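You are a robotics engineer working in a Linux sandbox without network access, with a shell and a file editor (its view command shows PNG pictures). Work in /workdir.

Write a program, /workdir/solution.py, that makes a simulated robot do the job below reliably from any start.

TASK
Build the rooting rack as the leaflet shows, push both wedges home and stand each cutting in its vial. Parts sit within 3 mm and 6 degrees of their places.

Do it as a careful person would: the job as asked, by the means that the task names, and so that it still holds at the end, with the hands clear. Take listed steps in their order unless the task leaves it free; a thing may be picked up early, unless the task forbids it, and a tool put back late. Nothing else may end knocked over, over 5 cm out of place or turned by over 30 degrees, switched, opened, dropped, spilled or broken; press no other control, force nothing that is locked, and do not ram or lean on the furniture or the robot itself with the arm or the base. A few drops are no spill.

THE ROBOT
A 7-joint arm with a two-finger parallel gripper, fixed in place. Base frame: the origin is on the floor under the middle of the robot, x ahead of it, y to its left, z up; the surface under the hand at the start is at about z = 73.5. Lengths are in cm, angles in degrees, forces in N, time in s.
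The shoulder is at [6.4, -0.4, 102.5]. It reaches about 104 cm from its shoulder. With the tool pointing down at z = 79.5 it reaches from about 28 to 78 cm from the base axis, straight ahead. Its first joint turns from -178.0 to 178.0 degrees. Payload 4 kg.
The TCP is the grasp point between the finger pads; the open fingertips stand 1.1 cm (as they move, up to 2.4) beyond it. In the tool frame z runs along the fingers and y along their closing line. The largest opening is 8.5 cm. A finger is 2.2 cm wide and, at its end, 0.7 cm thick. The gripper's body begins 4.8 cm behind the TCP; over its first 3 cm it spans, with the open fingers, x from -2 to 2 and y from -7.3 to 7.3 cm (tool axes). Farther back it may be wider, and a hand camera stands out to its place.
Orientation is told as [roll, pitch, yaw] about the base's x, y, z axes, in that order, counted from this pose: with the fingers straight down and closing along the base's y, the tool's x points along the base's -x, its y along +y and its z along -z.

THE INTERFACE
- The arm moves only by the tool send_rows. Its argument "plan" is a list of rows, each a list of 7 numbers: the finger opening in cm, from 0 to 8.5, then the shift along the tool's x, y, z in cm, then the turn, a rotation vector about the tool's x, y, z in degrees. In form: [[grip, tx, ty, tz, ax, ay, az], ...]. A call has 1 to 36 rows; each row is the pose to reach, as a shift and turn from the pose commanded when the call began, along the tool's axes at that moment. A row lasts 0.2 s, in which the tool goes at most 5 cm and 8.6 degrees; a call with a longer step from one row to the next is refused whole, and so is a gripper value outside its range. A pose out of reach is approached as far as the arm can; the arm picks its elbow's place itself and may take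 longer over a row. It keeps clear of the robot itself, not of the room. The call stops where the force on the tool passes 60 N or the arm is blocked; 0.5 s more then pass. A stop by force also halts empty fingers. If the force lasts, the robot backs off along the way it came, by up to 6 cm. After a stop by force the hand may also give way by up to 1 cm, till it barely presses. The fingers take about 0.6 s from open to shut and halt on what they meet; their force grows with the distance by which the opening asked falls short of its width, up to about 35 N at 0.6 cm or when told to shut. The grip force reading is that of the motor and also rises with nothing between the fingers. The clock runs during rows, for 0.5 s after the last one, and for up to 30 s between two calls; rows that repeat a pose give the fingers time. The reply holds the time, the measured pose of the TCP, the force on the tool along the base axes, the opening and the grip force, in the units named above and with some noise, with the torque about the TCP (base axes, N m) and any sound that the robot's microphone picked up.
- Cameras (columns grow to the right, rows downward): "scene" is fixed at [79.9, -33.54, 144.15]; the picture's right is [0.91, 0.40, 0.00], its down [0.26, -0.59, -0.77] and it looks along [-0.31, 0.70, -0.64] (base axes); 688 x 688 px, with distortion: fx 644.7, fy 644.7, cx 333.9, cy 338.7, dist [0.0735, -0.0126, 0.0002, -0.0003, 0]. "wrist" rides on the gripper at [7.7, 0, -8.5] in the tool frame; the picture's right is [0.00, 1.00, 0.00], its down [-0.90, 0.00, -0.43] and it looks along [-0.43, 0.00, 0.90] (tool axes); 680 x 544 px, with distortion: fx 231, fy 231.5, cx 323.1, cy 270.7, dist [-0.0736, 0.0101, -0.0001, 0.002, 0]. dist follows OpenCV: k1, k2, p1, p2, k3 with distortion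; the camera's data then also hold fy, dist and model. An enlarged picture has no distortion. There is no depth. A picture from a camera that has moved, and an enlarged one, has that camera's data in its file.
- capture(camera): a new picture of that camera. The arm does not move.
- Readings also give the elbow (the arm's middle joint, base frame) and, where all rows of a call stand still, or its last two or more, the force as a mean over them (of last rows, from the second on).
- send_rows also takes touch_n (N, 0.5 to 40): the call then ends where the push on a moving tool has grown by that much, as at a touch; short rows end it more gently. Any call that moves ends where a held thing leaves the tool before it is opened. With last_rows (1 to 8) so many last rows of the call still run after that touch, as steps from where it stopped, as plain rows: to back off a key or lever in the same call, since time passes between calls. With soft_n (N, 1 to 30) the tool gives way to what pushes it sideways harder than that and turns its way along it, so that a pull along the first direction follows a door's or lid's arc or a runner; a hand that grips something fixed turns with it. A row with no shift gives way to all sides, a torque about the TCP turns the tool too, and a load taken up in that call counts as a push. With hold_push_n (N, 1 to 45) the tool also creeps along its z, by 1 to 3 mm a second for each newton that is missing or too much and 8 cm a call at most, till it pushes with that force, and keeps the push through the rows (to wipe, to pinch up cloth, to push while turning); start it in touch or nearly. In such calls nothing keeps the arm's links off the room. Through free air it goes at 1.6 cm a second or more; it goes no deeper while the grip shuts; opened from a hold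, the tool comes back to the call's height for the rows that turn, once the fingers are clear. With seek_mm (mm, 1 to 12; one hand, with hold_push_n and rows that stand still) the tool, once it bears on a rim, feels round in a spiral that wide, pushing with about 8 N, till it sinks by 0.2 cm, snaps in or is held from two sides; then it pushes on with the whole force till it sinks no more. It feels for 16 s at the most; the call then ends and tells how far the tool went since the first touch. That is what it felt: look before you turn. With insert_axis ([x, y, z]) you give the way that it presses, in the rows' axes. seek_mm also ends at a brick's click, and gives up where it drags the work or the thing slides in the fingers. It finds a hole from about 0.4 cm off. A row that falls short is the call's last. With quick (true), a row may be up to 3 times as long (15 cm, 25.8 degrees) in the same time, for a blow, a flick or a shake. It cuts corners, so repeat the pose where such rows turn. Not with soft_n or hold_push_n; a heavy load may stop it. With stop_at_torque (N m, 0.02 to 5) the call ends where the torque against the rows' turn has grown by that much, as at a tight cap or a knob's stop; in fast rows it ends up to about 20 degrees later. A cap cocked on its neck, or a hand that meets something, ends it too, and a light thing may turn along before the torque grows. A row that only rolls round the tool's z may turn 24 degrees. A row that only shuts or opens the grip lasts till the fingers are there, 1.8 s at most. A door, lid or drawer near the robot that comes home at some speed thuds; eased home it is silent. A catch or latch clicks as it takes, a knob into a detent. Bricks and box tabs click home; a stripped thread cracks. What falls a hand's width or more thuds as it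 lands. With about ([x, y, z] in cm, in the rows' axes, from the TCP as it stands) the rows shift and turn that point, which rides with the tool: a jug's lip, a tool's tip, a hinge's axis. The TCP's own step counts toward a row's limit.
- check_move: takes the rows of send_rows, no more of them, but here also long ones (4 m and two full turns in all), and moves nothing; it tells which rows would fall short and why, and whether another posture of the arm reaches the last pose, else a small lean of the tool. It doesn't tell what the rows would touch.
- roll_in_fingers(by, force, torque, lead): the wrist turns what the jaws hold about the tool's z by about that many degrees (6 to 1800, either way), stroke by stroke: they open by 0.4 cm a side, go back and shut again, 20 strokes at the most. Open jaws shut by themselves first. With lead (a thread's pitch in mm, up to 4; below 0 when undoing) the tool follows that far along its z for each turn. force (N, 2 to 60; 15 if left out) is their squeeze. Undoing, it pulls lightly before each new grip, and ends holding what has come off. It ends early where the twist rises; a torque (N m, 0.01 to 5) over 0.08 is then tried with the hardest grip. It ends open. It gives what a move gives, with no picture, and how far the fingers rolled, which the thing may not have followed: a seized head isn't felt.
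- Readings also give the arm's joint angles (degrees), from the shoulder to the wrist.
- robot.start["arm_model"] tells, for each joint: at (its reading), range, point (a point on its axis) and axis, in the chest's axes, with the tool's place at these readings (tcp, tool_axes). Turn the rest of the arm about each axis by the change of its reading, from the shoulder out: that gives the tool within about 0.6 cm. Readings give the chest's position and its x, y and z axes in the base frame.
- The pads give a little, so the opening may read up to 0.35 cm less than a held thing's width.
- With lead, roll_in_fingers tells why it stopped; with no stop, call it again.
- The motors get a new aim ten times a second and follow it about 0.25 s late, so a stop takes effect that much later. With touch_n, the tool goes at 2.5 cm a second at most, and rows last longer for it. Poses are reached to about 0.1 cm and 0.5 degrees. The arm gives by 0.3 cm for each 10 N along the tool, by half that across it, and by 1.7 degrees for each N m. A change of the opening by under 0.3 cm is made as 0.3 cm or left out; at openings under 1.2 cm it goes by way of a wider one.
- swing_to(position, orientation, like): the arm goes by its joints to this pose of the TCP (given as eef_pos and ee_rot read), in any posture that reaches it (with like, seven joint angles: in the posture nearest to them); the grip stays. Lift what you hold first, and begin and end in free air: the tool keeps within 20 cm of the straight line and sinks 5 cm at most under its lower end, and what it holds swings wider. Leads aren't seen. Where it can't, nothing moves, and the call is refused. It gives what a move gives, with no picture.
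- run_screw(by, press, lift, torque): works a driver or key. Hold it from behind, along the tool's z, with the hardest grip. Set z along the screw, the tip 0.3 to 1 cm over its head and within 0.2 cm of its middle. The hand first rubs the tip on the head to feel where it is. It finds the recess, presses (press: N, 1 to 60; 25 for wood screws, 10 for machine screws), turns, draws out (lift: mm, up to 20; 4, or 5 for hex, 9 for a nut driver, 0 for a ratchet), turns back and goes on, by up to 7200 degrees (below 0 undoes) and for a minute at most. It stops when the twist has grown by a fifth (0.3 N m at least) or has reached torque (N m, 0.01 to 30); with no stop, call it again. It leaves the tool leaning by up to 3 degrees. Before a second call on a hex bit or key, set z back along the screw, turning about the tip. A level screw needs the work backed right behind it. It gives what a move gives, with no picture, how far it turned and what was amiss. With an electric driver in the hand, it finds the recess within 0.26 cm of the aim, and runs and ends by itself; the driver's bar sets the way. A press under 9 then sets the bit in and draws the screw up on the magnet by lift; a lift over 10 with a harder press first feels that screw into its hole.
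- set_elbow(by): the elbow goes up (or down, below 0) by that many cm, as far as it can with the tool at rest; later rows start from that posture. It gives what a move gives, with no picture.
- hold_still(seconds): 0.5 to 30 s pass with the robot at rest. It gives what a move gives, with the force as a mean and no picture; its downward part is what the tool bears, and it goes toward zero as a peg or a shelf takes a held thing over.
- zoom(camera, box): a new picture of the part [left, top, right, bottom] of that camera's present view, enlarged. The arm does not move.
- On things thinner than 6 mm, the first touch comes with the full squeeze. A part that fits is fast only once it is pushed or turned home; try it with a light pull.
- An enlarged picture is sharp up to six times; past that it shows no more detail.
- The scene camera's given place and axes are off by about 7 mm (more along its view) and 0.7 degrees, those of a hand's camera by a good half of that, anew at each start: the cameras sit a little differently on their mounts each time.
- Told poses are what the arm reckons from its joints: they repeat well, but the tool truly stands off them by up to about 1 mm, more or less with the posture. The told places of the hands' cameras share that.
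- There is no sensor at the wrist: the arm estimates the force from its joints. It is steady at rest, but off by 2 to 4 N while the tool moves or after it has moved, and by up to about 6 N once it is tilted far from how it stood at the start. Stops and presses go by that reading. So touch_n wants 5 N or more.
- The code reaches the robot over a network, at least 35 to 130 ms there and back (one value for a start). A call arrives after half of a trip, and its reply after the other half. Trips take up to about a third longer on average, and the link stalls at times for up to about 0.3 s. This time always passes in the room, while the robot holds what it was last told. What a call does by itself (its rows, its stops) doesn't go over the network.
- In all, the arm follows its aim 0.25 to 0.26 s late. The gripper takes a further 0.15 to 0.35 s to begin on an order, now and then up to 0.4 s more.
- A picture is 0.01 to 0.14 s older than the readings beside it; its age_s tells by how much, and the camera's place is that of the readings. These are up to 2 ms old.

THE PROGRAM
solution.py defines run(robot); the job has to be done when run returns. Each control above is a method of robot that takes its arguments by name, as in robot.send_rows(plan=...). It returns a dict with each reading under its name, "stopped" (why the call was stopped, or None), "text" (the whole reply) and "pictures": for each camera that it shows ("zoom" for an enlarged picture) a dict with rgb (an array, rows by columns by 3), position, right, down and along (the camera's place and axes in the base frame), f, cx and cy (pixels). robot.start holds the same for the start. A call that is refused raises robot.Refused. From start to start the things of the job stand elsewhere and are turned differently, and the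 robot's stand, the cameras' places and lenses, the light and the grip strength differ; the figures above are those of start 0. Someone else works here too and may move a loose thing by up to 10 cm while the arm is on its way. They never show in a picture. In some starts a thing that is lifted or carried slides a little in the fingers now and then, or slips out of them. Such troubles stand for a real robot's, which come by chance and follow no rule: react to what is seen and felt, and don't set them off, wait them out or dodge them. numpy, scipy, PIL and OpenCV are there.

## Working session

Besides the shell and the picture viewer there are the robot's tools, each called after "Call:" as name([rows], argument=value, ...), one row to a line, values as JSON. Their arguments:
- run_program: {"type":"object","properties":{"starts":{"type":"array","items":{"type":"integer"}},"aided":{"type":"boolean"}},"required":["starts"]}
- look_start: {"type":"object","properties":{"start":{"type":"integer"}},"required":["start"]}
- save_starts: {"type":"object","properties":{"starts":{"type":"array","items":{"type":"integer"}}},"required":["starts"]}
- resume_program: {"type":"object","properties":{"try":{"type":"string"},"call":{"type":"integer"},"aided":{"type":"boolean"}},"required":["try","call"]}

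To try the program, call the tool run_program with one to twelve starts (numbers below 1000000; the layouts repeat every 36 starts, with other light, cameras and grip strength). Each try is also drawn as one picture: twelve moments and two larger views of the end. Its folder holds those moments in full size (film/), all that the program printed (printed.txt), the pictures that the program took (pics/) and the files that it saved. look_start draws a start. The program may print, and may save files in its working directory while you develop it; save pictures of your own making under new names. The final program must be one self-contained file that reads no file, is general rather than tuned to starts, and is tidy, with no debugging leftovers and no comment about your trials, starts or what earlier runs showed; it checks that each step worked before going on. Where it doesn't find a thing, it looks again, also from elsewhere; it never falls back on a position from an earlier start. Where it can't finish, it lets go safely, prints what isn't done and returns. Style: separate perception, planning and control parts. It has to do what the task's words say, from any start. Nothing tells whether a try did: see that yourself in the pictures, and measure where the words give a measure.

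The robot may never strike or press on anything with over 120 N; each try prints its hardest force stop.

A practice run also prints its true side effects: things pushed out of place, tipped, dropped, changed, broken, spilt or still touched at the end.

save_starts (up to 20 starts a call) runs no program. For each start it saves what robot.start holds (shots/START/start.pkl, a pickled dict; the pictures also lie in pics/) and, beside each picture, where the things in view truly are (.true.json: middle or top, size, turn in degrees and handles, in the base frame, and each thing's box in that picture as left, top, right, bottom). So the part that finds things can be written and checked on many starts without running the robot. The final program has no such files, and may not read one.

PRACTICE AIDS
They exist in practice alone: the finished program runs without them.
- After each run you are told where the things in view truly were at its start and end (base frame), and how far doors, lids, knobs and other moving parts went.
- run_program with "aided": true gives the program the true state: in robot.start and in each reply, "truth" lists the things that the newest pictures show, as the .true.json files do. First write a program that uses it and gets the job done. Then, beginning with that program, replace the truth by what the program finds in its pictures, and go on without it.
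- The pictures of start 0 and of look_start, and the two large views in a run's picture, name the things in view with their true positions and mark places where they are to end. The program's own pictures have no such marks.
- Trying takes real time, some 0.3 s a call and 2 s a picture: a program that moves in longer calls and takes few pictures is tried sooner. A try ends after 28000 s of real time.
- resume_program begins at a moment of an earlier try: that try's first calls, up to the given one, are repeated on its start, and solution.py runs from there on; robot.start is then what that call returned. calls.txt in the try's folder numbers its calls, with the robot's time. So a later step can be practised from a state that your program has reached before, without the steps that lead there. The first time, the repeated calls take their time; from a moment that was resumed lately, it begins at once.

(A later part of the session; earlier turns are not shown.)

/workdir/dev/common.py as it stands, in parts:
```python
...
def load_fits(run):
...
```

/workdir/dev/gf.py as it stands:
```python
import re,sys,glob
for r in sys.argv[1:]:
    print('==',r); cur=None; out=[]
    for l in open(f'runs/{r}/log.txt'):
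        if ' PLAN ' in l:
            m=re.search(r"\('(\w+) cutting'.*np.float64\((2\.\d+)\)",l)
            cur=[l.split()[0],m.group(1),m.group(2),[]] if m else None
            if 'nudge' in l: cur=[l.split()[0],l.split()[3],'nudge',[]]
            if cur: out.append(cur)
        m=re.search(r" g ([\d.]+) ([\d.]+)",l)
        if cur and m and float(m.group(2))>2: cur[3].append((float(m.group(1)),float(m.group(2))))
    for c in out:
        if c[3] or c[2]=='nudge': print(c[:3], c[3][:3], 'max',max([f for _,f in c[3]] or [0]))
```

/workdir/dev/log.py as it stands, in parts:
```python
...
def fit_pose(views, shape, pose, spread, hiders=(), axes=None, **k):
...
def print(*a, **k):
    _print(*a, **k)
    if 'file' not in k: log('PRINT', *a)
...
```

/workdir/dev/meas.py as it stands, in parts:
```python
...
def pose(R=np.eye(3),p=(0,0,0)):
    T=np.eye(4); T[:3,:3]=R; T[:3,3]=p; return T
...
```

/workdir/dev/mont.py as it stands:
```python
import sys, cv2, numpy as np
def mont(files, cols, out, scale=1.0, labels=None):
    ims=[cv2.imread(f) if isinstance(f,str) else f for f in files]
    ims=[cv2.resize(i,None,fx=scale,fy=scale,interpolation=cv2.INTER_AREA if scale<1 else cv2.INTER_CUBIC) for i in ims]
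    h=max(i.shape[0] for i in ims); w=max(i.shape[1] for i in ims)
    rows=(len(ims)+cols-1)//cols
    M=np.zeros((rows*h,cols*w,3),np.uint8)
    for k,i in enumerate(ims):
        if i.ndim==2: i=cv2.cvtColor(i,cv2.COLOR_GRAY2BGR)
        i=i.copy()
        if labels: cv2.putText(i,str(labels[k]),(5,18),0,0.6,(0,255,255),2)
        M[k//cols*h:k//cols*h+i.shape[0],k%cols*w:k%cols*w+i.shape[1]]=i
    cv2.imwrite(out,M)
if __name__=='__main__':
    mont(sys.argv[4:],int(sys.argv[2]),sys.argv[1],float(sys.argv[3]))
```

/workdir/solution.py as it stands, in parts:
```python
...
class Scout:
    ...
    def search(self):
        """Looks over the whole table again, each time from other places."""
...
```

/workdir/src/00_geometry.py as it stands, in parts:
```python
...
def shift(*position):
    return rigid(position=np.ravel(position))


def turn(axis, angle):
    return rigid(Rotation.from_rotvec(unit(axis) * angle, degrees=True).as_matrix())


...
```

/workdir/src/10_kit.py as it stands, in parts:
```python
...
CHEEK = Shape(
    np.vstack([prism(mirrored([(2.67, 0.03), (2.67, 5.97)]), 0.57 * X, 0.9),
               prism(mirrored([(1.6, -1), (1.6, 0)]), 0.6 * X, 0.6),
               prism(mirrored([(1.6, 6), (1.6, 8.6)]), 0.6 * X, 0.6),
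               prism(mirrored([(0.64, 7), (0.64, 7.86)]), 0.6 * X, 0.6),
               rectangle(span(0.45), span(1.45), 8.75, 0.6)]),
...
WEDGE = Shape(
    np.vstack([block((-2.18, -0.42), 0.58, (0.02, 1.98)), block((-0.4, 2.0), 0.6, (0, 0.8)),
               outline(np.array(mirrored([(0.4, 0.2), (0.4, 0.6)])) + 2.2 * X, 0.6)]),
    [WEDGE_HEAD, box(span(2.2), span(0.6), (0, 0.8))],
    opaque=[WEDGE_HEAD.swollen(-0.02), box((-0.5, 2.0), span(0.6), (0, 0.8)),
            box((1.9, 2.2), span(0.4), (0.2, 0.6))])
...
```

View /workdir/view/a.png

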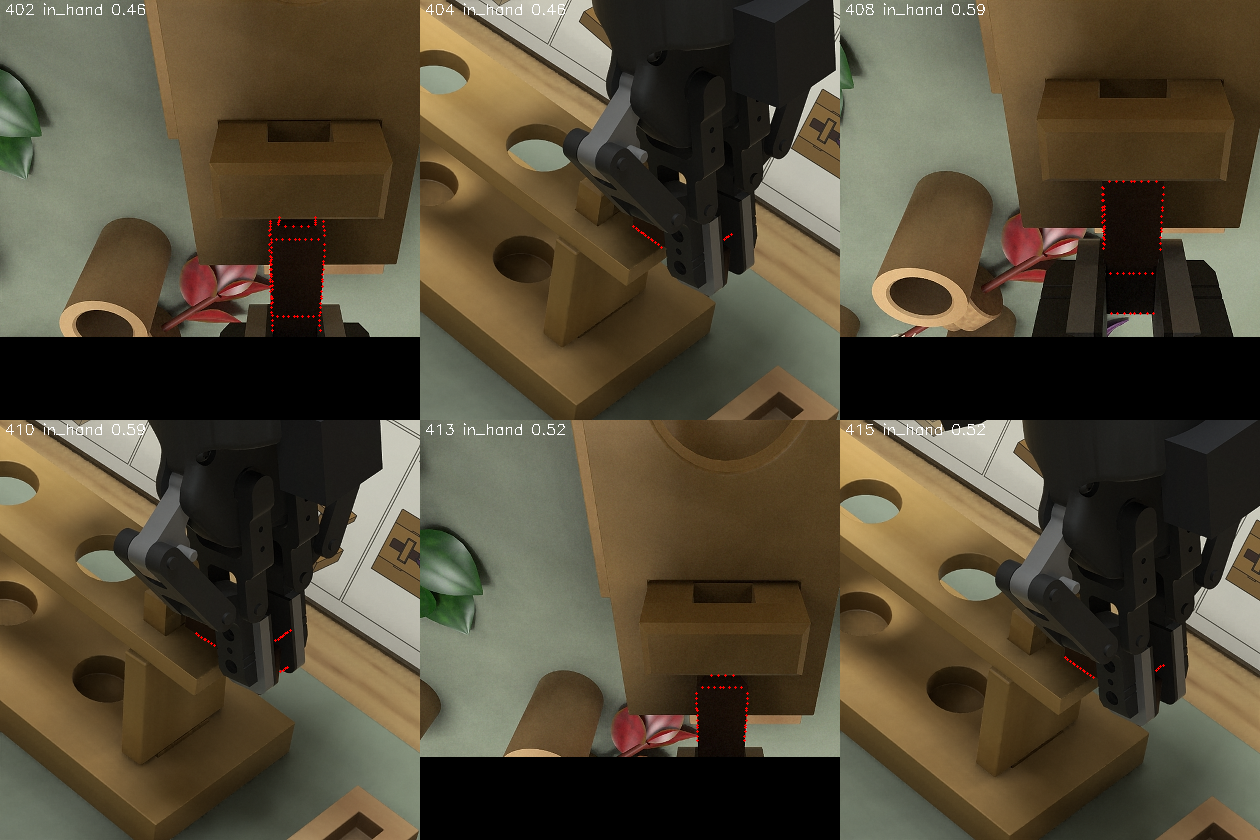

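```bash
cd /workdir && cat > dev/t_w.py <<'EOF'
from common import *
for run in sys.argv[1:]:
    F=load_fits(run); seen=set(); print(run)
    for f in F:
        if f['who']=='check_seated' and f['calls'][0] not in seen and f['name'] in ('WEDGE','VIAL','CUTTING'):
            seen.add(f['calls'][0]); V=f['get'](); out=[]
            for side in (-1,1):
                P=shift(side*14.0,0,9)@turn(Z,90+90*side); C=shift(side*13.8,0,2)
                hid=[h for h in f['hiders'] if norm(h.pose[:3,3]-P[:3,3])>2.3 or h.half.max()>2.5]
                p,s=fit_pose(V,WEDGE,P,(0.3,0.05,0.02,0,0,0),hid)
                c,t=fit_pose(V,CHEEK,C,(0.1,0.05,0.02,0,0,0),[h for h in f['hiders'] if norm((h.pose[:3,3]-C[:3,3])[:2])>0.3])
                out.append(f"w{p[0,3]:.2f}/{s:.2f} c{c[0,3]:.2f}/{t:.2f}")
            print('  ',f['calls'][0],f['name'],round(f['pose'][0,3],1),*out)
EOF
dev/py dev/t_w.py 047_start0 047_start4
```

```text
047_start0
   224 WEDGE -15.7 w-13.86/0.25 c-13.79/0.58 w14.00/nan c13.80/nan
   236 WEDGE -14.0 w-14.00/0.51 c-13.80/0.56 w14.00/nan c13.80/0.62
   271 WEDGE 15.5 w-14.00/nan c-13.80/nan w13.88/0.30 c13.63/0.58
   283 WEDGE 13.8 w-14.00/nan c-13.85/0.47 w13.82/0.56 c13.62/0.56
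   316 VIAL -9.5 w-14.18/0.41 c-13.74/0.60 w14.00/nan c13.80/nan
   350 VIAL -3.1 w-14.27/0.83 c-13.84/0.67 w14.05/0.69 c13.87/0.67
   384 VIAL 3.3 w-14.23/0.69 c-13.82/0.69 w14.08/0.83 c13.82/0.70
   478 VIAL 9.7 w-14.20/0.69 c-13.88/0.70 w14.11/0.62 c13.84/0.63
   516 CUTTING -9.5 w-14.24/0.58 c-13.76/0.61 w14.07/0.59 c13.92/0.77
   555 CUTTING -3.1 w-14.23/0.81 c-13.81/0.63 w14.03/0.73 c13.86/0.70
   594 CUTTING 3.3 w-14.23/0.61 c-13.85/0.76 w14.00/nan c13.80/nan
   632 CUTTING 9.7 w-13.92/0.63 c-13.71/0.73 w14.06/0.74 c13.83/0.70
047_start4
   227 WEDGE -15.7 w-14.13/0.32 c-13.81/0.66 w14.17/0.44 c13.78/0.93
   239 WEDGE -14.0 w-14.00/0.52 c-13.80/0.56 w14.00/nan c13.80/0.65
   295 WEDGE 15.7 w-14.00/nan c-13.80/nan w14.41/0.32 c13.80/0.62
   307 WEDGE 14.0 w-14.00/nan c-13.90/0.52 w14.00/0.60 c13.80/0.57
   340 VIAL -9.6 w-14.15/0.54 c-13.80/0.67 w14.00/nan c13.80/nan
   374 VIAL -3.2 w-14.10/0.76 c-13.80/0.80 w13.96/0.73 c13.90/0.63
   408 VIAL 3.2 w-14.09/0.67 c-13.80/0.77 w14.02/0.77 c13.83/0.74
   442 VIAL 9.6 w-14.00/nan c-13.80/nan w13.99/0.57 c13.80/0.65
   480 CUTTING -9.6 w-14.11/0.53 c-13.78/0.60 w13.89/0.36 c13.78/0.58
   518 CUTTING -3.2 w-14.14/0.67 c-13.85/0.68 w14.00/nan c13.80/nan
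   583 CUTTING 3.2 w-14.12/0.63 c-13.85/0.58 w13.96/0.74 c13.76/0.80
   625 CUTTING 9.6 w-14.14/0.42 c-13.72/0.53 w13.96/0.74 c13.75/0.73
```

```bash
cd /workdir && grep -n "PLAN\|PRINT" runs/047_start18/log.txt | sed 's/np.float64//g; s/array//g; s/  */ /g' | cut -d: -f2- | cut -c1-150 | sed -n 7,40p; python3 dev/gf.py 047_start{0,1,2,3,4,18,20} | cut -c1-110
```

```text
#234 PLAN right wedge ('wedge', ([39.11, -6.5 , 0. ]), '>', ([15.7, 0. , 9. ]), True, (1.2), 0, 0, (0.6))
#280 PLAN vial 1 ('vial', ([-23.97, -20.29, 0. ]), '>', ([-9.6, 0. , 0.8]), True, (2.8), 0, 0, (0.2))
#284 PRINT vial 1: the vial is not where it was
#304 PLAN vial 1 ('vial', ([-23.91, -20.31, -0.03]), '>', ([-9.6, 0. , 0.8]), True, (2.8), 0, 0, (0.2))
#337 PLAN vial 2 ('vial', ([-37.42, -1.33, 0. ]), '>', ([-3.2, 0. , 0.8]), True, (2.8), 0, 0, (0.2))
#342 PRINT vial 2: the vial is not where it was
#362 PLAN vial 2 ('vial', ([-37.47, -1.36, -0.05]), '>', ([-3.2, 0. , 0.8]), True, (2.8), 0, 0, (0.2))
#395 PLAN vial 3 ('vial', ([ 38., -20., 0.]), '>', ([3.2, 0. , 0.8]), True, (2.8), 0, 0, (0.2))
#442 PLAN vial 4 ('vial', ([-38.02, -22.49, 0. ]), '>', ([9.6, 0. , 0.8]), True, (2.8), 0, 0, (0.3))
#476 PLAN purple cutting ('green cutting', ([ 20.2 , -20.86, 1.67]), '>', ([ 13.82, -15.26, 1.55]), False, (2.9), 15, 15, (2.5))
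#499 PLAN purple cutting ('purple cutting', ([ 29.44, -20.5 , 1.84]), '>', ([-9.6, 0. , 11.8]), True, (2.9), 44, 70, (8.5))
#535 PRINT purple cutting: the purple cutting has slid in the fingers
#547 PLAN purple cutting ('purple cutting', ([-39.26, -16.18, 1.55]), '>', ([-9.34, 0.24, 11.8 ]), True, (2.9), 36, 60, (4.6))
#561 PRINT purple cutting: it slipped out of the fingers
#569 PRINT purple cutting: the purple cutting cannot be made out in the fingers
#592 PLAN purple cutting ('purple cutting', ([-39.3 , -18.28, 1.63]), '>', ([-9.34, 0.24, 11.8 ]), True, (2.9), 39, 60, (4.7))
#618 PRINT purple cutting: the purple cutting has slid in the fingers
#630 PLAN purple cutting ('purple cutting', ([-38.18, -5.26, 1.55]), '>', ([-9.34, 0.24, 11.8 ]), True, (2.9), 36, 60, (4.6))
#674 PLAN green cutting ('green cutting', ([ 13.82, -15.26, 1.55]), '>', ([-3.2 , 0.01, 11.8 ]), True, (2.9), 26, 70, (6.1))
#702 PRINT green cutting: it stirred in the fingers
#726 PLAN nudge red cutting [28.51 -6.85 1.56] [-0.64 2.21 0. ]
#760 PLAN nudge red cutting [28.5 -6.57 1.53] [-0.61 2.22 0. ]
#791 PLAN red cutting ('red cutting', ([27.86, -4.89, 1.43]), '>', ([-33.49, -20. , 1.55]), False, (2.45), 10, 12, (5.3))
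#815 PLAN red cutting ('red cutting', ([-33.49, -20. , 1.55]), '>', ([ 3.43, -0.03, 11.8 ]), True, (2.9), 36, 60, (4.7))
#853 PLAN yellow cutting ('yellow cutting', ([32.48, 0.28, 1.58]), '>', ([ 9.61, 0.12, 11.8 ]), True, (2.9), 36, 60, (4.6))
#858 PRINT yellow cutting: the yellow cutting lies otherwise than it seemed
#859 PLAN yellow cutting ('yellow cutting', ([32.36, -0.08, 1.58]), '>', ([ 9.61, 0.12, 11.8 ]), True, (2.9), 38, 60, (4.7))
#898 PRINT Not done: nothing
#898 PRINT calls 898 real 1441 t 1297.0
== 047_start0
['#520', 'green', '2.9'] [(2.68, 2.4), (2.68, 2.1)] max 2.4
== 047_start1
['#538', 'green', '2.9'] [(2.57, 19.4)] max 19.4
== 047_start2
['#422', 'purple', 'nudge'] [(0.0, 30.1), (0.0, 30.1), (0.0, 30.4)] max 30.4
['#453', 'purple', '2.9'] [(2.68, 2.3)] max 2.3
== 047_start3
['#497', 'green', '2.8'] [(2.69, 2.1), (2.64, 2.1), (2.64, 2.3)] max 2.3
== 047_start4
['#587', 'yellow', '2.9'] [(2.67, 2.4), (2.67, 2.1)] max 2.4
== 047_start18
['#547', 'purple', '2.9'] [(2.88, 2.3)] max 2.3
['#726', 'red', 'nudge'] [(0.0, 21.2), (0.0, 21.6), (0.0, 21.8)] max 21.8
['#760', 'red', 'nudge'] [(0.0, 25.9), (0.0, 26.8), (0.0, 25.4)] max 26.8
['#791', 'red', '2.45'] [(2.28, 3.6)] max 3.6
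['#815', 'red', '2.9'] [(3.04, 2.3)] max 2.3
== 047_start20
['#411', 'purple', '2.45'] [(2.28, 2.2)] max 2.2
['#436', 'purple', '2.9'] [(2.68, 2.1)] max 2.1
['#487', 'green', '2.45'] [(2.28, 3.1), (2.24, 2.6)] max 3.1
```

```bash
cd /workdir && dev/lg 047_start18 499 625 | grep -v "fit confirm\|swing" | cut -c1-135 | sed 's/{.touch_n.: /{/' | awk 'NR<62 || /held|PRINT|stopped|heard/'; dev/lg 047_start1 546 556 | cut -c1-130;  dev/lg 047_start18 823 830 | cut -c1-130
```

```text
#499 send_ n4 t687 [ 15.31 -15.9 15.43] F [2. 2. 0.4] g 4.08 0.1 
#499 PLAN purple cutting ('purple cutting', ([ 29.44, -20.5 , 1.84]), '>', ([-9.6, 0. , 11.8]), True, (2.9), 44, 70, (8.5))
#500 send_ n2 t688 [ 15.3 -15.88 15.44] F [1.9 1.8 0.5] g 4.08 0.0 
#501 send_ n1 t689 [ 15.34 -15.91 17.41] F [ 1. -0. 0.1] g 4.08 0.1 
#505 send_ n5 {8.0} t700 [ 29.3 -23.06 5.2 ] F [1.6 1.2 0.1] g 4.08 0.1 
#508 send_ n2 {8.0} t702 [ 29.21 -23.08 2.73] F [0.4 0.5 1.5] g 4.08 0.0 
#509 send_ n2 t704 [ 29.21 -23.08 2.74] F [0.4 0.4 1.4] g 3.48 0.0 
#510 send_ n2 t705 [ 29.21 -23.09 2.74] F [0.3 0.4 1.4] g 2.96 0.1 
#511 send_ n2 t706 [ 29.21 -23.09 2.74] F [0.3 0.4 1.5] g 2.72 1.2 
#512 send_ n4 t708 [ 29.21 -23.12 4.27] F [-1. 0.3 0.5] g 2.72 1.1 
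#513 send_ n5 t709 [ 29.21 -23.16 17.23] F [0.3 1.8 0. ] g 2.72 0.7 
#519 held CUTTING [516, 517, 519] [ 0.06 -0.02 0.03 0.01 0.18 -0.02] s0.61 at [-9.67 -0.07 17.52]
#520 send_ n1 {8.0} t719 [-10.91 -1.26 19.66] F [1.8 1.8 0.1] g 2.72 1.0 
#524 held CUTTING [521, 522, 524] [-0.02 -0. 0.01 0. -0.08 -0. ] s0.56 at [-9.59 0.03 17.64]
#525 send_ n2 t722 [-10.63 -1.11 18.88] F [-0.4 2.4 1.8] g 2.72 0.9 
#526 send_ n27 {6} t728 [-10.69 -1.1 13.79] F [-0.3 1.8 3. ] g 2.72 1.4 
#530 held CUTTING [527, 528, 530] [-0.69 0.01 -0.53 0.03 -8.48 -0.08] s0.57 at [-9.39 0.18 12.71]
#531 send_ n29 t737 [-10.63 -1.1 18.39] F [-0.1 1.5 2.4] g 2.72 1.2 
#535 held CUTTING [532, 533, 535] [-0.89 0.06 -0.33 -0.01 -6.93 0.01] s0.66 at [-9.22 0.37 17.41]
#535 PRINT purple cutting: the purple cutting has slid in the fingers
#536 send_ n1 t740 [-10.63 -1.14 19.05] F [-0.4 1.9 2.2] g 2.72 1.3 
#542 held CUTTING [539, 540, 542] [-0.05 -0.02 -0.09 0.01 0.1 -0.02] s0.75 at [-39.21 -16.1 14.09]
#543 send_ n6 {8.0} t753 [-38.6 -15.08 5.22] F [ 0.2 -0.9 2.8] g 2.72 0.8 
#544 send_ n10 {6} t756 [-38.62 -15.08 3.24] F [ 0.7 -1. 1.2] g 2.72 0.8 
#545 send_ n2 t757 [-38.55 -15.05 3.29] F [ 0.2 -1.1 1.5] g 4.12 0.0 
#546 send_ n4 t759 [-37.72 -13.63 5.81] F [-0.9 -0.4 1.1] g 4.12 0.0 
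#547 send_ n4 t760 [-37.72 -13.65 15.03] F [0.8 0.2 0.3] g 4.12 0.1 
#547 PLAN purple cutting ('purple cutting', ([-39.26, -16.18, 1.55]), '>', ([-9.34, 0.24, 11.8 ]), True, (2.9), 36, 60, (4.6))
#548 send_ n2 t762 [-37.74 -13.65 14.97] F [0.8 0.2 0.3] g 4.12 0.1 
#549 send_ n1 t762 [-37.7 -13.69 18.99] F [-0.3 0. 1.5] g 4.12 0.0 
#553 send_ n5 {8.0} t777 [-37.97 -14.13 5.46] F [ 0.6 -0.3 2.7] g 4.12 0.1 
#556 send_ n2 {8.0} t779 [-37.99 -14.11 3.01] F [ 0.7 -1.6 2.9] g 4.12 0.1 
#557 send_ n2 t780 [-37.98 -14.12 2.99] F [ 0.7 -1.6 2.9] g 3.52 0.0 
#558 send_ n2 t781 [-37.98 -14.12 2.99] F [ 0.8 -1.6 3. ] g 3.0 0.0 
#559 send_ n2 t782 [-37.97 -14.11 3. ] F [ 0.8 -1.5 3.1] g 2.76 1.0 
#560 send_ n4 t784 [-37.97 -14.13 4.54] F [ 0.6 -0. 1.1] g 2.72 1.0 
#561 send_ n4 t785 [-37.96 -14.15 15.6 ] F [ 0.3 -0.8 2.8] g 2.76 0.3 
#561 PRINT purple cutting: it slipped out of the fingers
#562 send_ n2 t787 [-37.99 -14.15 15.6 ] F [ 0.4 -0.8 3.3] g 2.88 2.3 stopped in row 2: the held thing left the tool; the commanded pos
#563 send_ n1 t788 [-37.99 -14.15 15.6 ] F [ 0.4 -0.8 3.4] g 2.56 0.0 
#569 held CUTTING [566, 567, 569] [-0.02 0.02 -0.01 0. -0.02 0. ] s0.19 at [-9.39 0.24 17.6 ]
#569 PRINT purple cutting: the purple cutting cannot be made out in the fingers
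#570 send_ n2 t797 [-11. -0.18 19.89] F [1.1 0.6 2.7] g 2.28 0.0 
#571 send_ n2 t799 [-11. -0.18 19.88] F [1.1 0.5 2.7] g 4.08 0.0 
#572 send_ n4 t800 [-13.52 -0.84 21.36] F [0.1 1.3 1.9] g 4.08 0.1 
#573 send_ n1 t801 [-13.49 -0.84 21.33] F [0.2 1.2 2. ] g 4.08 0.0 
#574 send_ n2 t803 [-13.49 -0.84 21.33] F [0.2 1.2 2. ] g 8.48 0.1 
#579 send_ n19 t814 [39.88 -6.7 20. ] F [-0.2 0.6 0.3] g 8.48 0.2 
#592 found purple cutting (([-39.3 , -18.28, 1.63]), ([ 0.6 , 0.79, -0.15])) 0.65
#592 fit near CUTTING [576, 578, 580, 582] [-0.78 -0.73 -0.39 -3.55 -4.07 0. ] s0.43 at [-38.78 -17.08 0.93]
#592 fit near CUTTING [576, 578, 580, 582] [-0.91 -0.17 -0.09 -3.96 -1.91 -0. ] s0.35 at [-8.94 -0.59 11.71]
#592 PLAN purple cutting ('purple cutting', ([-39.3 , -18.28, 1.63]), '>', ([-9.34, 0.24, 11.8 ]), True, (2.9), 39, 60, (4.7))
#593 send_ n2 t842 [21.89 -8.68 21.98] F [ 0.7 -0.4 0.3] g 4.12 0.2 
#595 send_ n1 t852 [-37.81 -16.26 14.89] F [ 0.1 -0.8 1.8] g 4.12 0.1 
#598 send_ n5 {8.0} t857 [-37.74 -16.37 5.43] F [-0.1 0.1 2.5] g 4.12 0.0 
#601 send_ n2 {8.0} t858 [-38.04 -16.56 3.11] F [ 1.7 -0.9 1.4] g 4.12 0.1 
#602 send_ n2 t860 [-38.05 -16.57 3.12] F [ 1.8 -0.8 1.5] g 3.52 0.1 
#603 send_ n2 t861 [-38.05 -16.57 3.12] F [ 1.7 -0.9 1.5] g 2.92 0.0 
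#604 send_ n2 t862 [-38.05 -16.57 3.12] F [ 1.6 -0.9 1.5] g 2.64 0.6 
#605 send_ n2 t864 [-38.05 -16.57 3.12] F [ 1.8 -0.8 1.5] g 3.52 0.0 
#606 send_ n2 t865 [-38.05 -16.57 3.12] F [ 1.8 -0.9 1.4] g 2.84 0.1 
#618 held CUTTING [615, 616, 618] [ 0.25 0.02 -0.08 -0.07 -5.23 -0.1 ] s0.69 at [-9.47 0.18 17.81]
#618 PRINT purple cutting: the purple cutting has slid in the fingers
#625 held CUTTING [622, 623, 625] [ 0.01 -0.03 -0. -0. 0.16 -0.01] s0.57 at [-38.16 -5.24 14.04]
#546 fit confirm CUTTING [545, 546] [-0.13 -0. -0.09 0. 0.23 -0.14] s0.80 at [ 40.19 -14.64 1.77]
#546 fit confirm CUTTING [545, 546] [-0.12 -0.01 -0.07 0. 0.2 -0.09] s0.80 at [ 40.21 -14.64 1.79]
#546 fit confirm CUTTING [545, 546] [-0.13 -0. -0.09 0. 0.22 -0.1 ] s0.80 at [ 40.19 -14.64 1.77]
#547 send_ n2 {'touch_n': 8.0} t844 [ 41.67 -14.52 3.3 ] F [ 0.6 -1. -0.5] g 4.12 0.0 
#548 send_ n2 t845 [ 41.68 -14.52 3.29] F [ 0.2 -0.2 0.3] g 3.53 0.1 
#549 send_ n2 t846 [ 41.68 -14.52 3.29] F [ 0.2 -0.3 0.3] g 2.91 0.1 
#550 send_ n2 t848 [ 41.72 -14.53 3.3 ] F [-0.7 -0.4 0.6] g 2.57 19.4 stopped in row 2: the held thing left the tool; the commande
#551 send_ n3 t849 [ 41.73 -14.53 4.86] F [-0.6 -0.3 -0.4] g 2.76 0.7 
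#552 send_ n5 t850 [ 41.69 -14.57 16.88] F [-0.2 0. -1.5] g 2.76 0.7 
#553 swing n0 t854 [-17.09 5.3 26.76] F [-0.3 0.1 -0.5] g 2.76 0.7 
#554 swing n0 t857 [-35.12 -2.92 15.8 ] F [-0.2 -0.9 -1.4] g 2.76 0.7 
#823 fit confirm CUTTING [822, 823] [-0.01 -0.02 -0.05 -0. 0.09 0.08] s0.76 at [-33.51 -19.93 1.47]
#823 fit confirm CUTTING [822, 823] [-0.01 -0.02 -0.05 0. 0.1 0.07] s0.76 at [-33.51 -19.93 1.47]
#823 fit confirm CUTTING [822, 823] [-0.01 -0.02 -0.05 -0. 0.07 0.1 ] s0.75 at [-33.51 -19.93 1.47]
#824 send_ n2 {'touch_n': 8.0} t1209 [-35.83 -19.94 3.1 ] F [ 0.7 -0.1 2.2] g 4.12 0.0 
#825 send_ n2 t1210 [-35.83 -19.94 3.11] F [ 1.3 -0.4 2.3] g 3.52 0.0 
#826 send_ n2 t1212 [-35.86 -19.96 3.12] F [ 1.1 -0.1 1. ] g 2.92 0.1 
#827 send_ n2 t1213 [-35.77 -19.99 3.13] F [ 0.9 -0.4 1.4] g 3.04 2.3 stopped in row 2: the held thing left the tool; the commande
#828 send_ n4 t1215 [-35.75 -20.01 4.59] F [1.7 0.7 0.6] g 2.8 0.8 
#829 send_ n4 t1216 [-35.74 -19.99 15.61] F [ 0.8 -0.8 1. ] g 2.8 1.7 
#830 swing n0 t1221 [-8.45 12.08 40.95] F [ 0.1 1.8 -0.7] g 2.8 1.3 
```

```bash
cd /workdir && python3 - <<'EOF'
import re,glob,collections,numpy as np
for r in sorted(glob.glob('runs/031_*'))+['runs/047_start1','runs/047_start18','runs/047_start20']:
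    d=collections.defaultdict(list)
    for l in open(r+'/log.txt'):
        m=re.search(r" g ([\d.]+) ([\d.]+)",l)
        if m:
            w,f=map(float,m.groups())
            for k,(a,b,held) in dict(o85=(8.3,8.7,0),o41=(3.85,4.3,0),o24=(2.25,2.5,0),o17=(1.55,1.9,0),vial=(2.6,2.85,1),cheek=(1.05,1.3,1),rail=(4.8,5.1,1)).items():
                if a<w<b and (f>12 if held else f<0.3): d[k].append((w,f))
    print(r[5:],*[f"{k} {np.median([w for w,f in v]):.2f}"+(f"/{np.median([f for w,f in v]):.0f}" if v[0][1]>5 else '') for k,v in sorted(d.items())])
EOF
grep -n "def squeeze" -A3 runs/031_start0/solution.py;  grep -n "def squeeze" -A3 runs/029_start0/solution.py
```

```text
031_start0 cheek 1.20/30 o17 1.68 o24 2.44 o41 4.08 o85 8.52 rail 5.00/32 vial 2.80/30
031_start2 cheek 1.20/35 o17 1.73 o24 2.40 o41 4.08 o85 8.52 rail 4.99/34 vial 2.76/35
031_start3 cheek 1.21/25 o17 1.72 o24 2.40 o41 4.05 o85 8.52 rail 5.00/26 vial 2.75/25
031_start4 cheek 1.19/31 o17 1.68 o24 2.41 o41 4.09 o85 8.53 rail 4.99/30 vial 2.74/29
031_start42 cheek 1.22/30 o17 1.71 o24 2.39 o41 4.07 o85 8.51 rail 5.02/30 vial 2.74/29
031_start5 cheek 1.21/20 o17 1.72 o24 2.42 o41 4.08 o85 8.52 rail 5.00/20 vial 2.81/18
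031_start7 cheek 1.20/25 o17 1.73 o24 2.39 o41 4.08 o85 8.51 rail 5.00/23 vial 2.75/24
031_start9 cheek 1.20/20 o17 1.72 o24 2.39 o41 4.08 o85 8.50 rail 4.99/20 vial 2.73/20
047_start1 cheek 1.21/22 o17 1.71 o24 2.39 o41 4.09 o85 8.53 rail 4.99/23 vial 2.76/21
047_start18 cheek 1.20/31 o17 1.64 o24 2.40 o41 4.08 o85 8.52 rail 5.00/32 vial 2.80/32
047_start20 cheek 1.20/30 o17 1.72 o24 2.40 o41 4.12 o85 8.52 rail 5.00/29 vial 2.76/28
360:    def squeeze(self):
361-        """By how much the opening asked falls short of the width; a hard grip crushes a plant."""
362-        return 0.5 if self.is_soft else 1.0
363-
```

```bash
cd /workdir; ls src dev exp; wc -l src/*.py; cat src/40_control.py
```

```text
dev:
brief.sh
build.sh
cal10.pkl
common.py
ed.py
gf.py
hs.py
lg
log.py
m1.py
m2.py
m3.py
meas.py
mont.py
mv.py
py
show.py
show2.py
showlog.py
st.py
stops.py
t1.py
t_b.py
t_board.py
t_cal.py
t_cork.py
t_cs.py
t_dbg.py
t_find.py
t_h.py
t_h0.py
t_h2.py
t_mv.py
t_plan.py
t_plan2.py
t_rack.py
t_s.py
t_sc.py
t_sl.py
t_top.py
t_tour.py
t_v.py
t_v2.py
t_v3.py
t_w.py
t_w2.py
tab.py
wf.py

exp:
e1.py
e2.py
e3.py
e4.py
e5.py
e6.py
e7.py
e8.py
e9.py
g.py
g2.py
h.py
lib0.py
probe.py
r.py
v1.py

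src:
00_geometry.py
10_kit.py
12_kinds.py
20_fitting.py
22_board.py
24_finding.py
26_leaflet.py
30_kinematics.py
32_paths.py
34_transfers.py
40_control.py
50_scout.py
60_job.py
   227 src/00_geometry.py
   109 src/10_kit.py
   199 src/12_kinds.py
   170 src/20_fitting.py
    70 src/22_board.py
   185 src/24_finding.py
    44 src/26_leaflet.py
    83 src/30_kinematics.py
    93 src/32_paths.py
   280 src/34_transfers.py
   153 src/40_control.py
   189 src/50_scout.py
   322 src/60_job.py
  2124 total
# ==================================================================================================
# Control
# ==================================================================================================

class Setback(Exception):
    """A step did not work out; the job looks again and retries."""


class Hindered(Setback):
    """The hand could not get to where it was meant to go."""


class GiveUp(Exception):
    """The job cannot be finished."""


class Arm:
    """Moves the hand and takes pictures, all in the board frame."""

    def __init__(self, robot):
        self.robot, self.reading, self.opening, self.gripping = robot, robot.start, 8.5, False
        self.mount_errors = {"wrist": np.eye(4), "scene": np.eye(4)}
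        self.told_aim, self.readings = told_tool(robot.start), 1
        self.set_board(np.eye(4))

    def set_board(self, board):
        start = self.robot.start
        chest = rigid(np.transpose(start["chest axes"]), start["chest position"])
        self.board, self.kinematics = board, Kinematics(start["arm_model"], inv(board) @ chest)

    @property
    def tool(self):
        return inv(self.board) @ told_tool(self.reading)

    @property
    def aim(self):
        """The pose last commanded, from which the next rows count."""
        return inv(self.board) @ self.told_aim

    @property
    def joints(self):
        return np.array(self.reading["joint angles"])

    @property
    def width(self):
        return self.reading["grip_width"]

    @property
    def feels_something(self):
        return self.width > 0.15 and self.reading["grasp_force"] > 0.35

    def locate(self, view):
        return view.locate(self.board, self.mount_errors[view.name])

    def view(self, picture, camera):
        return self.locate(View(picture, camera, self.reading))

    def look(self, camera="wrist"):
        return self.view(self.robot.capture(camera=camera)["pictures"][camera], camera)

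    def zoom(self, view, points):
        """An enlarged picture of the part of the present view in which the points lie."""
        uv = np.clip(view.project(points), 0, view.size)
        low, high = uv.min(0), uv.max(0)
        half = np.clip((0.55 * (high - low) / view.size).max(), 0.085, 0.5) * view.size
        middle = np.clip((low + high) / 2, half, view.size - half)
        bounds = [int(edge) for edge in (*(middle - half), *(middle + half))]
        return self.view(self.robot.zoom(camera=view.name, box=bounds)["pictures"]["zoom"], view.name)

    def note(self, reading, expected, may_touch=False):
        """Takes in a reading; tells whether the move ended at a touch."""
        self.reading, stopped = reading, reading["stopped"]
        lag = untwist(inv(expected) @ told_tool(reading))  # poses scatter, so the aim is averaged
        self.readings = 1 if norm(lag[:3]) > 0.2 or norm(lag[3:]) > 1 else min(self.readings + 1, 6)
        self.told_aim = expected @ twist(lag / self.readings)
        if self.gripping and not self.feels_something:
            self.gripping = False
            raise Setback("it slipped out of the fingers")
        if self.gripping and "left the tool" in str(stopped):
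            raise Setback("it stirred in the fingers")
        if stopped and not may_touch:
            raise Hindered(f"the arm was {stopped}")
        return bool(stopped)

    def send(self, steps, **options):
        plan = [[float(self.opening), *map(float, step)] for step in steps]
        return self.note(self.robot.send_rows(plan=plan, **options),
                         self.told_aim @ twist(steps[-1]), "touch_n" in options or not np.any(steps))

    def trace(self, poses, stride=4.0, **options):
        """Takes the tool through closely spaced poses; tells whether it ended at a touch."""
        poses = list(poses)
        while poses:
            origin, steps = inv(self.aim), [np.zeros(6)]
            while poses and len(steps) < 30 and norm(steps[-1][3:]) < 130:
                step = untwist(origin @ poses.pop(0))
                change = step - steps[-1]
                count = int(max(norm(change[:3]) / stride, norm(change[3:]) / 8.2)) + 1
                steps += list(np.linspace(steps[-1], step, count + 1)[1:])
            if self.send(steps[1:], **options):
                return True
        return False

    def glide(self, goal, stride=2.0, **options):
        """Moves in a straight line."""
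        start = self.aim
        step = untwist(inv(start) @ goal)
        count = int(max(norm(step[:3]) / stride, norm(step[3:]) / 5)) + 1
        return self.trace([start @ twist(step * (k + 1) / count) for k in range(count)], **options)

    def grip(self, opening):
        self.opening, self.gripping = opening, False
        self.send([np.zeros(6)] * 2)

    def grip_gently(self, width):
        """Shuts on a soft thing by one least step from just clear of it.

        Jaws that go on from a touch, or that are held well short of their aim, bite hard.
        """
        for clear in width + np.array([0.05, -0.03, -0.11, -0.19, -0.27]):
            self.grip(width + 0.6)
            self.grip(clear)
            self.grip(min(self.width, clear) - 0.2)
            if self.reading["grasp_force"] > 0.9:
                return

    def swing(self, posture, splits=3):
        """Goes by the joints, in halves where the whole way is refused."""
        told = self.board @ self.kinematics.forward(posture[None])[0][0]
        angles = Rotation.from_matrix(told[:3, :3] @ FINGERS_DOWN).as_euler("xyz", degrees=True)
        try:
            self.note(self.robot.swing_to(position=told[:3, 3].tolist(), like=posture.tolist(),
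                                          orientation=angles.tolist()), told)
        except self.robot.Refused:
            if np.abs(posture - self.joints).max() < 30 or not splits:
                self.trace(self.kinematics.forward(between(self.joints, posture))[0])
            else:
                self.swing((self.joints + posture) / 2, splits - 1)
                self.swing(posture, splits - 1)

    def travel(self, posture, points, solids):
        """Takes the arm to a posture, keeping the points (tool frame) clear of the solids."""
        route = plan_route(self.kinematics, self.joints, posture, points, solids)
        if route is None:
            raise Hindered("no free way for the arm")
        for stage in route:
            change = np.abs(stage - self.joints)
            if change[[0, 2, 4, 6]].max() > 20:
                self.swing(stage)
            elif change.max() > 0.5:
                self.trace(self.kinematics.forward(between(self.joints, stage))[0])
```

```bash
cd /workdir; cat src/60_job.py
```

```text
# ==================================================================================================
# Control: picking, placing and fitting
# ==================================================================================================

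TOUCH = 8.0     # N; a push that counts as a touch
SQUEEZE = 1.0   # by so much the opening asked falls short of the width of a hard part

# Where to aim after each miss: along the hand camera's line of sight, which it judges worst,
# and across it.
FEELERS = 0.12 * np.array([(0, 0), (0, 0), (1, 0), (-1, 0), (0, 1), (0, -1)])


def rocked(stroke):
    """Shifts along a stroke that go up and down through the play of a wedge in its slot.

    A wedge that rubs all the way drags the loose rack along.
    """
    rows = np.arange(29)
    heights = 0.1 * np.cos(np.pi * rows / 3) * np.minimum(1, (28 - rows) / 5)
    return np.outer(np.minimum(1, rows / 21), stroke) + np.outer(heights, Z)


def feed_path(entry):
    """The offsets from its goal that a part passes on its way into a seat."""
    length, out = norm(entry), unit(entry)
    to_go = [length + 0.3]
    if not out[2]:
        return to_go[0] * out + 0.05 * Z + rocked(-to_go[0] * out)
    while to_go[-1] > -0.08:
        is_free = 1.6 < to_go[-1] < length - 0.5
        to_go.append(max(-0.08, to_go[-1] - (0.4 if is_free else 0.12)))
    return np.outer(to_go, out)


class Hand:
    """Carries out transfers, checking each step by sight and touch."""

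    def __init__(self, arm, bench, scout, planner):
        self.arm, self.bench, self.scout, self.planner = arm, bench, scout, planner
        self.move = None            # the transfer whose part is in the fingers
        self.target = np.eye(4)     # the tool pose that the hand is making for

    @property
    def load(self):
        return [self.move.part] if self.move else []

    def points(self):
        """The hand and what it holds, in the tool frame."""
        held = [apply(inv(self.move.grasp), part.kind.shape.skin) for part in self.load]
        return np.vstack([hand_skin(round(self.arm.width, 1)), *held])

    def over(self, tool, posture):
        """The same pose, raised till hand and load are clear of everything loose, and its posture."""
        tool = shift(max(0, ABOVE_VIALS - apply(tool, self.points())[:, 2].min()) * Z) @ tool
        postures, reached = self.arm.kinematics.follow(tool[None], posture[None])
        return tool if reached[0] else self.arm.kinematics.forward(postures)[0][0], postures[0]

    def rise(self):
        self.arm.glide(self.over(self.arm.aim, self.arm.joints)[0], 3.0)

    def go_over(self, tool, posture, offset=0 * Z):
        self.target = tool
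        posture = self.over(shift(offset) @ tool, posture)[1]
        self.arm.travel(posture, self.points(), self.bench.obstacles(*self.load))

    def lower(self, tool):
        """Goes straight to a pose near things; nothing should be met on the way."""
        if self.arm.glide(tool, touch_n=TOUCH) or gap(self.arm.tool, tool)[0] > 0.5:
            raise Hindered("the hand was held up")

    def reach(self, part, grasp, width, posture):
        """Brings the hand to a pose given in a part's frame, looking at the part on the way."""
        def tool():
            if self.planner.room((part.pose @ grasp)[None], hand_sweep(width), [part])[0] < 0.06:
                raise Setback(f"no room for the fingers at the {part.kind.name}")
            return part.pose @ grasp

        self.arm.grip(width and width + PLAY)
        self.go_over(part.pose @ grasp, posture, 3.5 * Z)
        self.scout.check_around(self.scout.confirm(part), part)
        if self.arm.tool[2, 3] > tool()[2, 3] + 5:
            self.lower(shift(2.5 * Z) @ tool())
            self.scout.confirm(part)
        self.lower(tool())

    def nudge(self, push):
        arm, part = self.arm, push.part
        self.reach(part, push.tool, 0, push.posture)
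        arm.glide(shift(push.stroke) @ arm.aim, 0.3, touch_n=6)
        arm.glide(shift(-0.3 * unit(push.stroke)) @ arm.aim)
        part.pose = push.goal
        part.lose()
        self.rise()

    def pick(self, move):
        arm, part = self.arm, move.part
        self.reach(part, move.grasp, move.width, move.pick)
        if part.kind.is_soft:
            arm.grip_gently(move.width)
        else:
            arm.grip(max(0, move.width - SQUEEZE))
        if not (arm.feels_something and -0.3 < move.width - arm.width < 0.5 + 0.4 * part.kind.is_soft):
            arm.grip(move.width + PLAY)
            part.lose()
            raise Hindered(f"the {part.kind.name} was not gripped")
        self.move, arm.gripping = move, True
        part.lose()
        arm.glide(shift(1.5 * Z) @ arm.aim, 0.5)
        self.rise()

    def let_go(self):
        arm, move, self.move = self.arm, self.move, None
        arm.grip(move.width + PLAY)
        arm.glide(arm.aim @ shift(0, 0, -3), 1.0)

    def replan(self):
        """Finds a way on with the grasp that the hand has, or else a way of putting the load down."""
        self.move = self.planner.onward(self.move) or self.planner.retreat(self.move) or self.move

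    def give_back(self, reason):
        self.move = self.planner.retreat(self.move) or self.move
        raise Setback(f"the {self.move.part.kind.name} {reason}")

    def adopt(self, grasp):
        """Takes over the grasp as it was measured, and plans anew if the load has slid."""
        move = self.move
        if grasp is None:
            self.scout.elusive.add(move.part)
            if move.seat:
                self.give_back("cannot be made out in the fingers")
            return
        (distance, angle), move.grasp = gap(move.grasp, grasp), grasp
        if distance > 0.5 or angle > 4:
            self.replan()
            raise Setback(f"the {move.part.kind.name} has slid in the fingers")

    def inspect(self):
        region = [apply(self.arm.tool @ inv(self.move.grasp), self.move.part.kind.shape.skin)]
        views = self.scout.sight(region) + self.scout.sight(region, "scene")[1:]
        self.adopt(self.scout.in_hand(views, self.move))

    def set_down(self):
        arm, move = self.arm, self.move
        self.go_over(move.goal @ move.grasp, move.place)
        self.inspect()
        self.lower(shift(2.0 * Z) @ move.goal @ move.grasp)
        arm.glide(move.goal @ move.grasp, 0.2, touch_n=6)
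        self.let_go()
        move.part.pose = move.goal
        self.rise()

    def gauge(self, place):
        """Looks at the load at its seat; gives the grasp, the way to go and the line of sight."""
        arm, move = self.arm, self.move
        views = self.scout.at_rack(move.seat, move.part, arm.tool @ inv(move.grasp))
        grasp = self.scout.in_hand(views, move)
        pose = inv(self.bench.base) @ arm.tool @ inv(move.grasp if grasp is None else grasp)
        return grasp, (pose - place)[:3, 3] @ unit(move.seat.entry), views[0].eye - arm.tool[:3, 3]

    def feed(self, tools, pushes):
        """Follows tool poses till a touch; pushes on down from one that may only be a rub."""
        for _ in range(pushes):
            if not self.arm.trace(tools, touch_n=6):
                return
            below = [tool for tool in tools if tool[2, 3] < self.arm.tool[2, 3] - 0.05]
            if not 2 < len(below) < len(tools) - 1:
                return
            tools = below

    def slide_in(self, place):
        """Feeds the load into its seat, by sight and till a touch."""
        arm, move, entry = self.arm, self.move, self.move.seat.entry
        length, out = norm(entry), unit(entry)

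        def tool_at(offset):
            return self.bench.base @ shift(offset) @ place @ move.grasp

        self.lower(tool_at(entry + 0.8 * out + 0.25 * Z))
        grasp, _, sight = self.gauge(place)
        across = unit(np.cross(out, sight))
        for feeler in FEELERS:
            self.adopt(grasp)
            path = feed_path(entry) + feeler @ [np.cross(out, across), across]
            arm.glide(tool_at(path[0]), 0.5)
            self.feed([*map(tool_at, path[1:])], 4 if out[2] else 1)
            _, to_go, _ = self.gauge(place)
            if to_go < (0.3 if out[2] else 0.6):
                return
            back = self.bench.base[:3, :3] @ out * max(1.5, length + 0.8 - to_go)
            arm.trace([shift(offset) @ arm.aim for offset in rocked(back)])
            grasp, to_go, _ = self.gauge(place)
            if not out[2] and to_go < length + 0.3:  # lifting a wedge that sticks would lift the rack
                return
        self.give_back("would not go in")

    def fit(self):
        """Takes the load to its seat and lets go of it there."""
        move, seat, part = self.move, self.move.seat, self.move.part
        place = inv(self.bench.base) @ move.goal
        part.hints = part.hints[0], move.goal
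        self.go_over(move.goal @ move.grasp, move.place, seat.entry + Z)
        self.inspect()
        self.slide_in(place)
        self.let_go()
        self.scout.check_seated(seat, part, place)
        self.rise()

    def press_home(self, seat, part):
        """Squeezes a started wedge and its cheek together, which leaves the rack where it is."""
        arm, bench, plan = self.arm, self.bench, self.planner.pressing(seat, part)
        if plan is None:
            raise Setback("no room for the fingers at the wedge")
        way = (part.pose - bench.base @ seat.pose)[:3, 3] * (1, 1, 0)
        arm.grip(LOCKED + norm(way) + PLAY)
        self.go_over(*plan)
        self.lower(shift(way / 2) @ plan[0])
        arm.glide(plan[0], 0.2)
        arm.grip(LOCKED - SQUEEZE)
        is_home = -0.4 < arm.width - LOCKED < 0.1
        arm.grip(LOCKED + PLAY)
        self.rise()
        self.scout.check_seated(seat, part, seat.pose)
        if not is_home:
            raise Setback("the wedge did not go home")

    def recover(self, setback=None):
        """Gets the hand back into free air after a setback, and steers clear of the same again."""
        arm = self.arm
        with suppress(Setback):
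            if self.move and self.move.part.kind.is_soft and not arm.gripping:
                arm.grip(arm.opening - 0.22)  # so light a hold may only have faded
                arm.gripping = arm.feels_something
            if self.move and not arm.gripping:
                self.let_go()
            self.rise()
        if isinstance(setback, Hindered):
            self.planner.shunned.append(self.target)
            if self.move:
                self.replan()

    def withdraw(self):
        """Puts down whatever is in the fingers, and takes the hand well up."""
        for _ in range(4):
            with suppress(Setback):
                self.recover()
                if self.move:
                    back = replace(self.move, goal=self.move.part.hints[0], place=self.move.pick)
                    self.move = self.planner.retreat(self.move) or back
                    self.set_down()
                self.go_over(self.arm.aim, self.arm.joints, 8 * Z)
                return


# ==================================================================================================
# The job
# ==================================================================================================

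ATTEMPTS = 16   # transfers and setbacks that one seat may take


class Job:
    def __init__(self, robot):
        self.arm, self.bench, self.seats = Arm(robot), Bench(), []
        self.scout = Scout(self.arm, self.bench)
        self.planner = Planner(self.arm, self.bench)
        self.hand = Hand(self.arm, self.bench, self.scout, self.planner)
        self.unfound = []   # what the last search did not turn up

    def begin(self, seat):
        """Takes up the part that has to move next, or pushes it free."""
        bench = self.bench
        if bench.lost() != self.unfound or not bench.known(seat.kind):
            self.scout.search()
            self.unfound = bench.lost()
        for part in bench.known(seat.kind):
            if seat.takes(bench.base, part.pose):
                if seat.kind is WEDGES:
                    self.hand.press_home(seat, part)
                return bench.accept(seat, part)
        move = self.planner.next_move(seat)
        if move is None:
            for part in bench.known(seat.kind):
                part.lose()
            raise Setback(f"no {seat.kind.name} is to be had")
        return self.hand.nudge(move) if isinstance(move, Nudge) else self.hand.pick(move)

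    def step(self, seat):
        if not self.hand.move:
            self.begin(seat)
        if self.hand.move:
            self.hand.fit() if self.hand.move.seat else self.hand.set_down()

    def fill(self, seat):
        for _ in range(ATTEMPTS):
            try:
                self.step(seat)
            except Setback as setback:
                print(f"{seat.name}: {setback}")
                self.hand.recover(setback)
            if seat.part:
                return
        raise GiveUp(f"the {seat.name} could not be fitted")

    def run(self):
        try:
            self.seats = rack_seats(self.scout.survey())
            self.unfound = self.bench.lost()
            for seat in self.seats:
                self.fill(seat)
        except (GiveUp, Setback, self.arm.robot.Refused) as reason:
            print(f"Giving up: {reason}.")
        finally:
            if self.seats:
                self.hand.withdraw()
        undone = [seat.name for seat in self.seats if not seat.part] if self.seats else ["everything"]
        print("Not done:", ", ".join(undone) or "nothing")


def run(robot):
    Job(robot).run()
```

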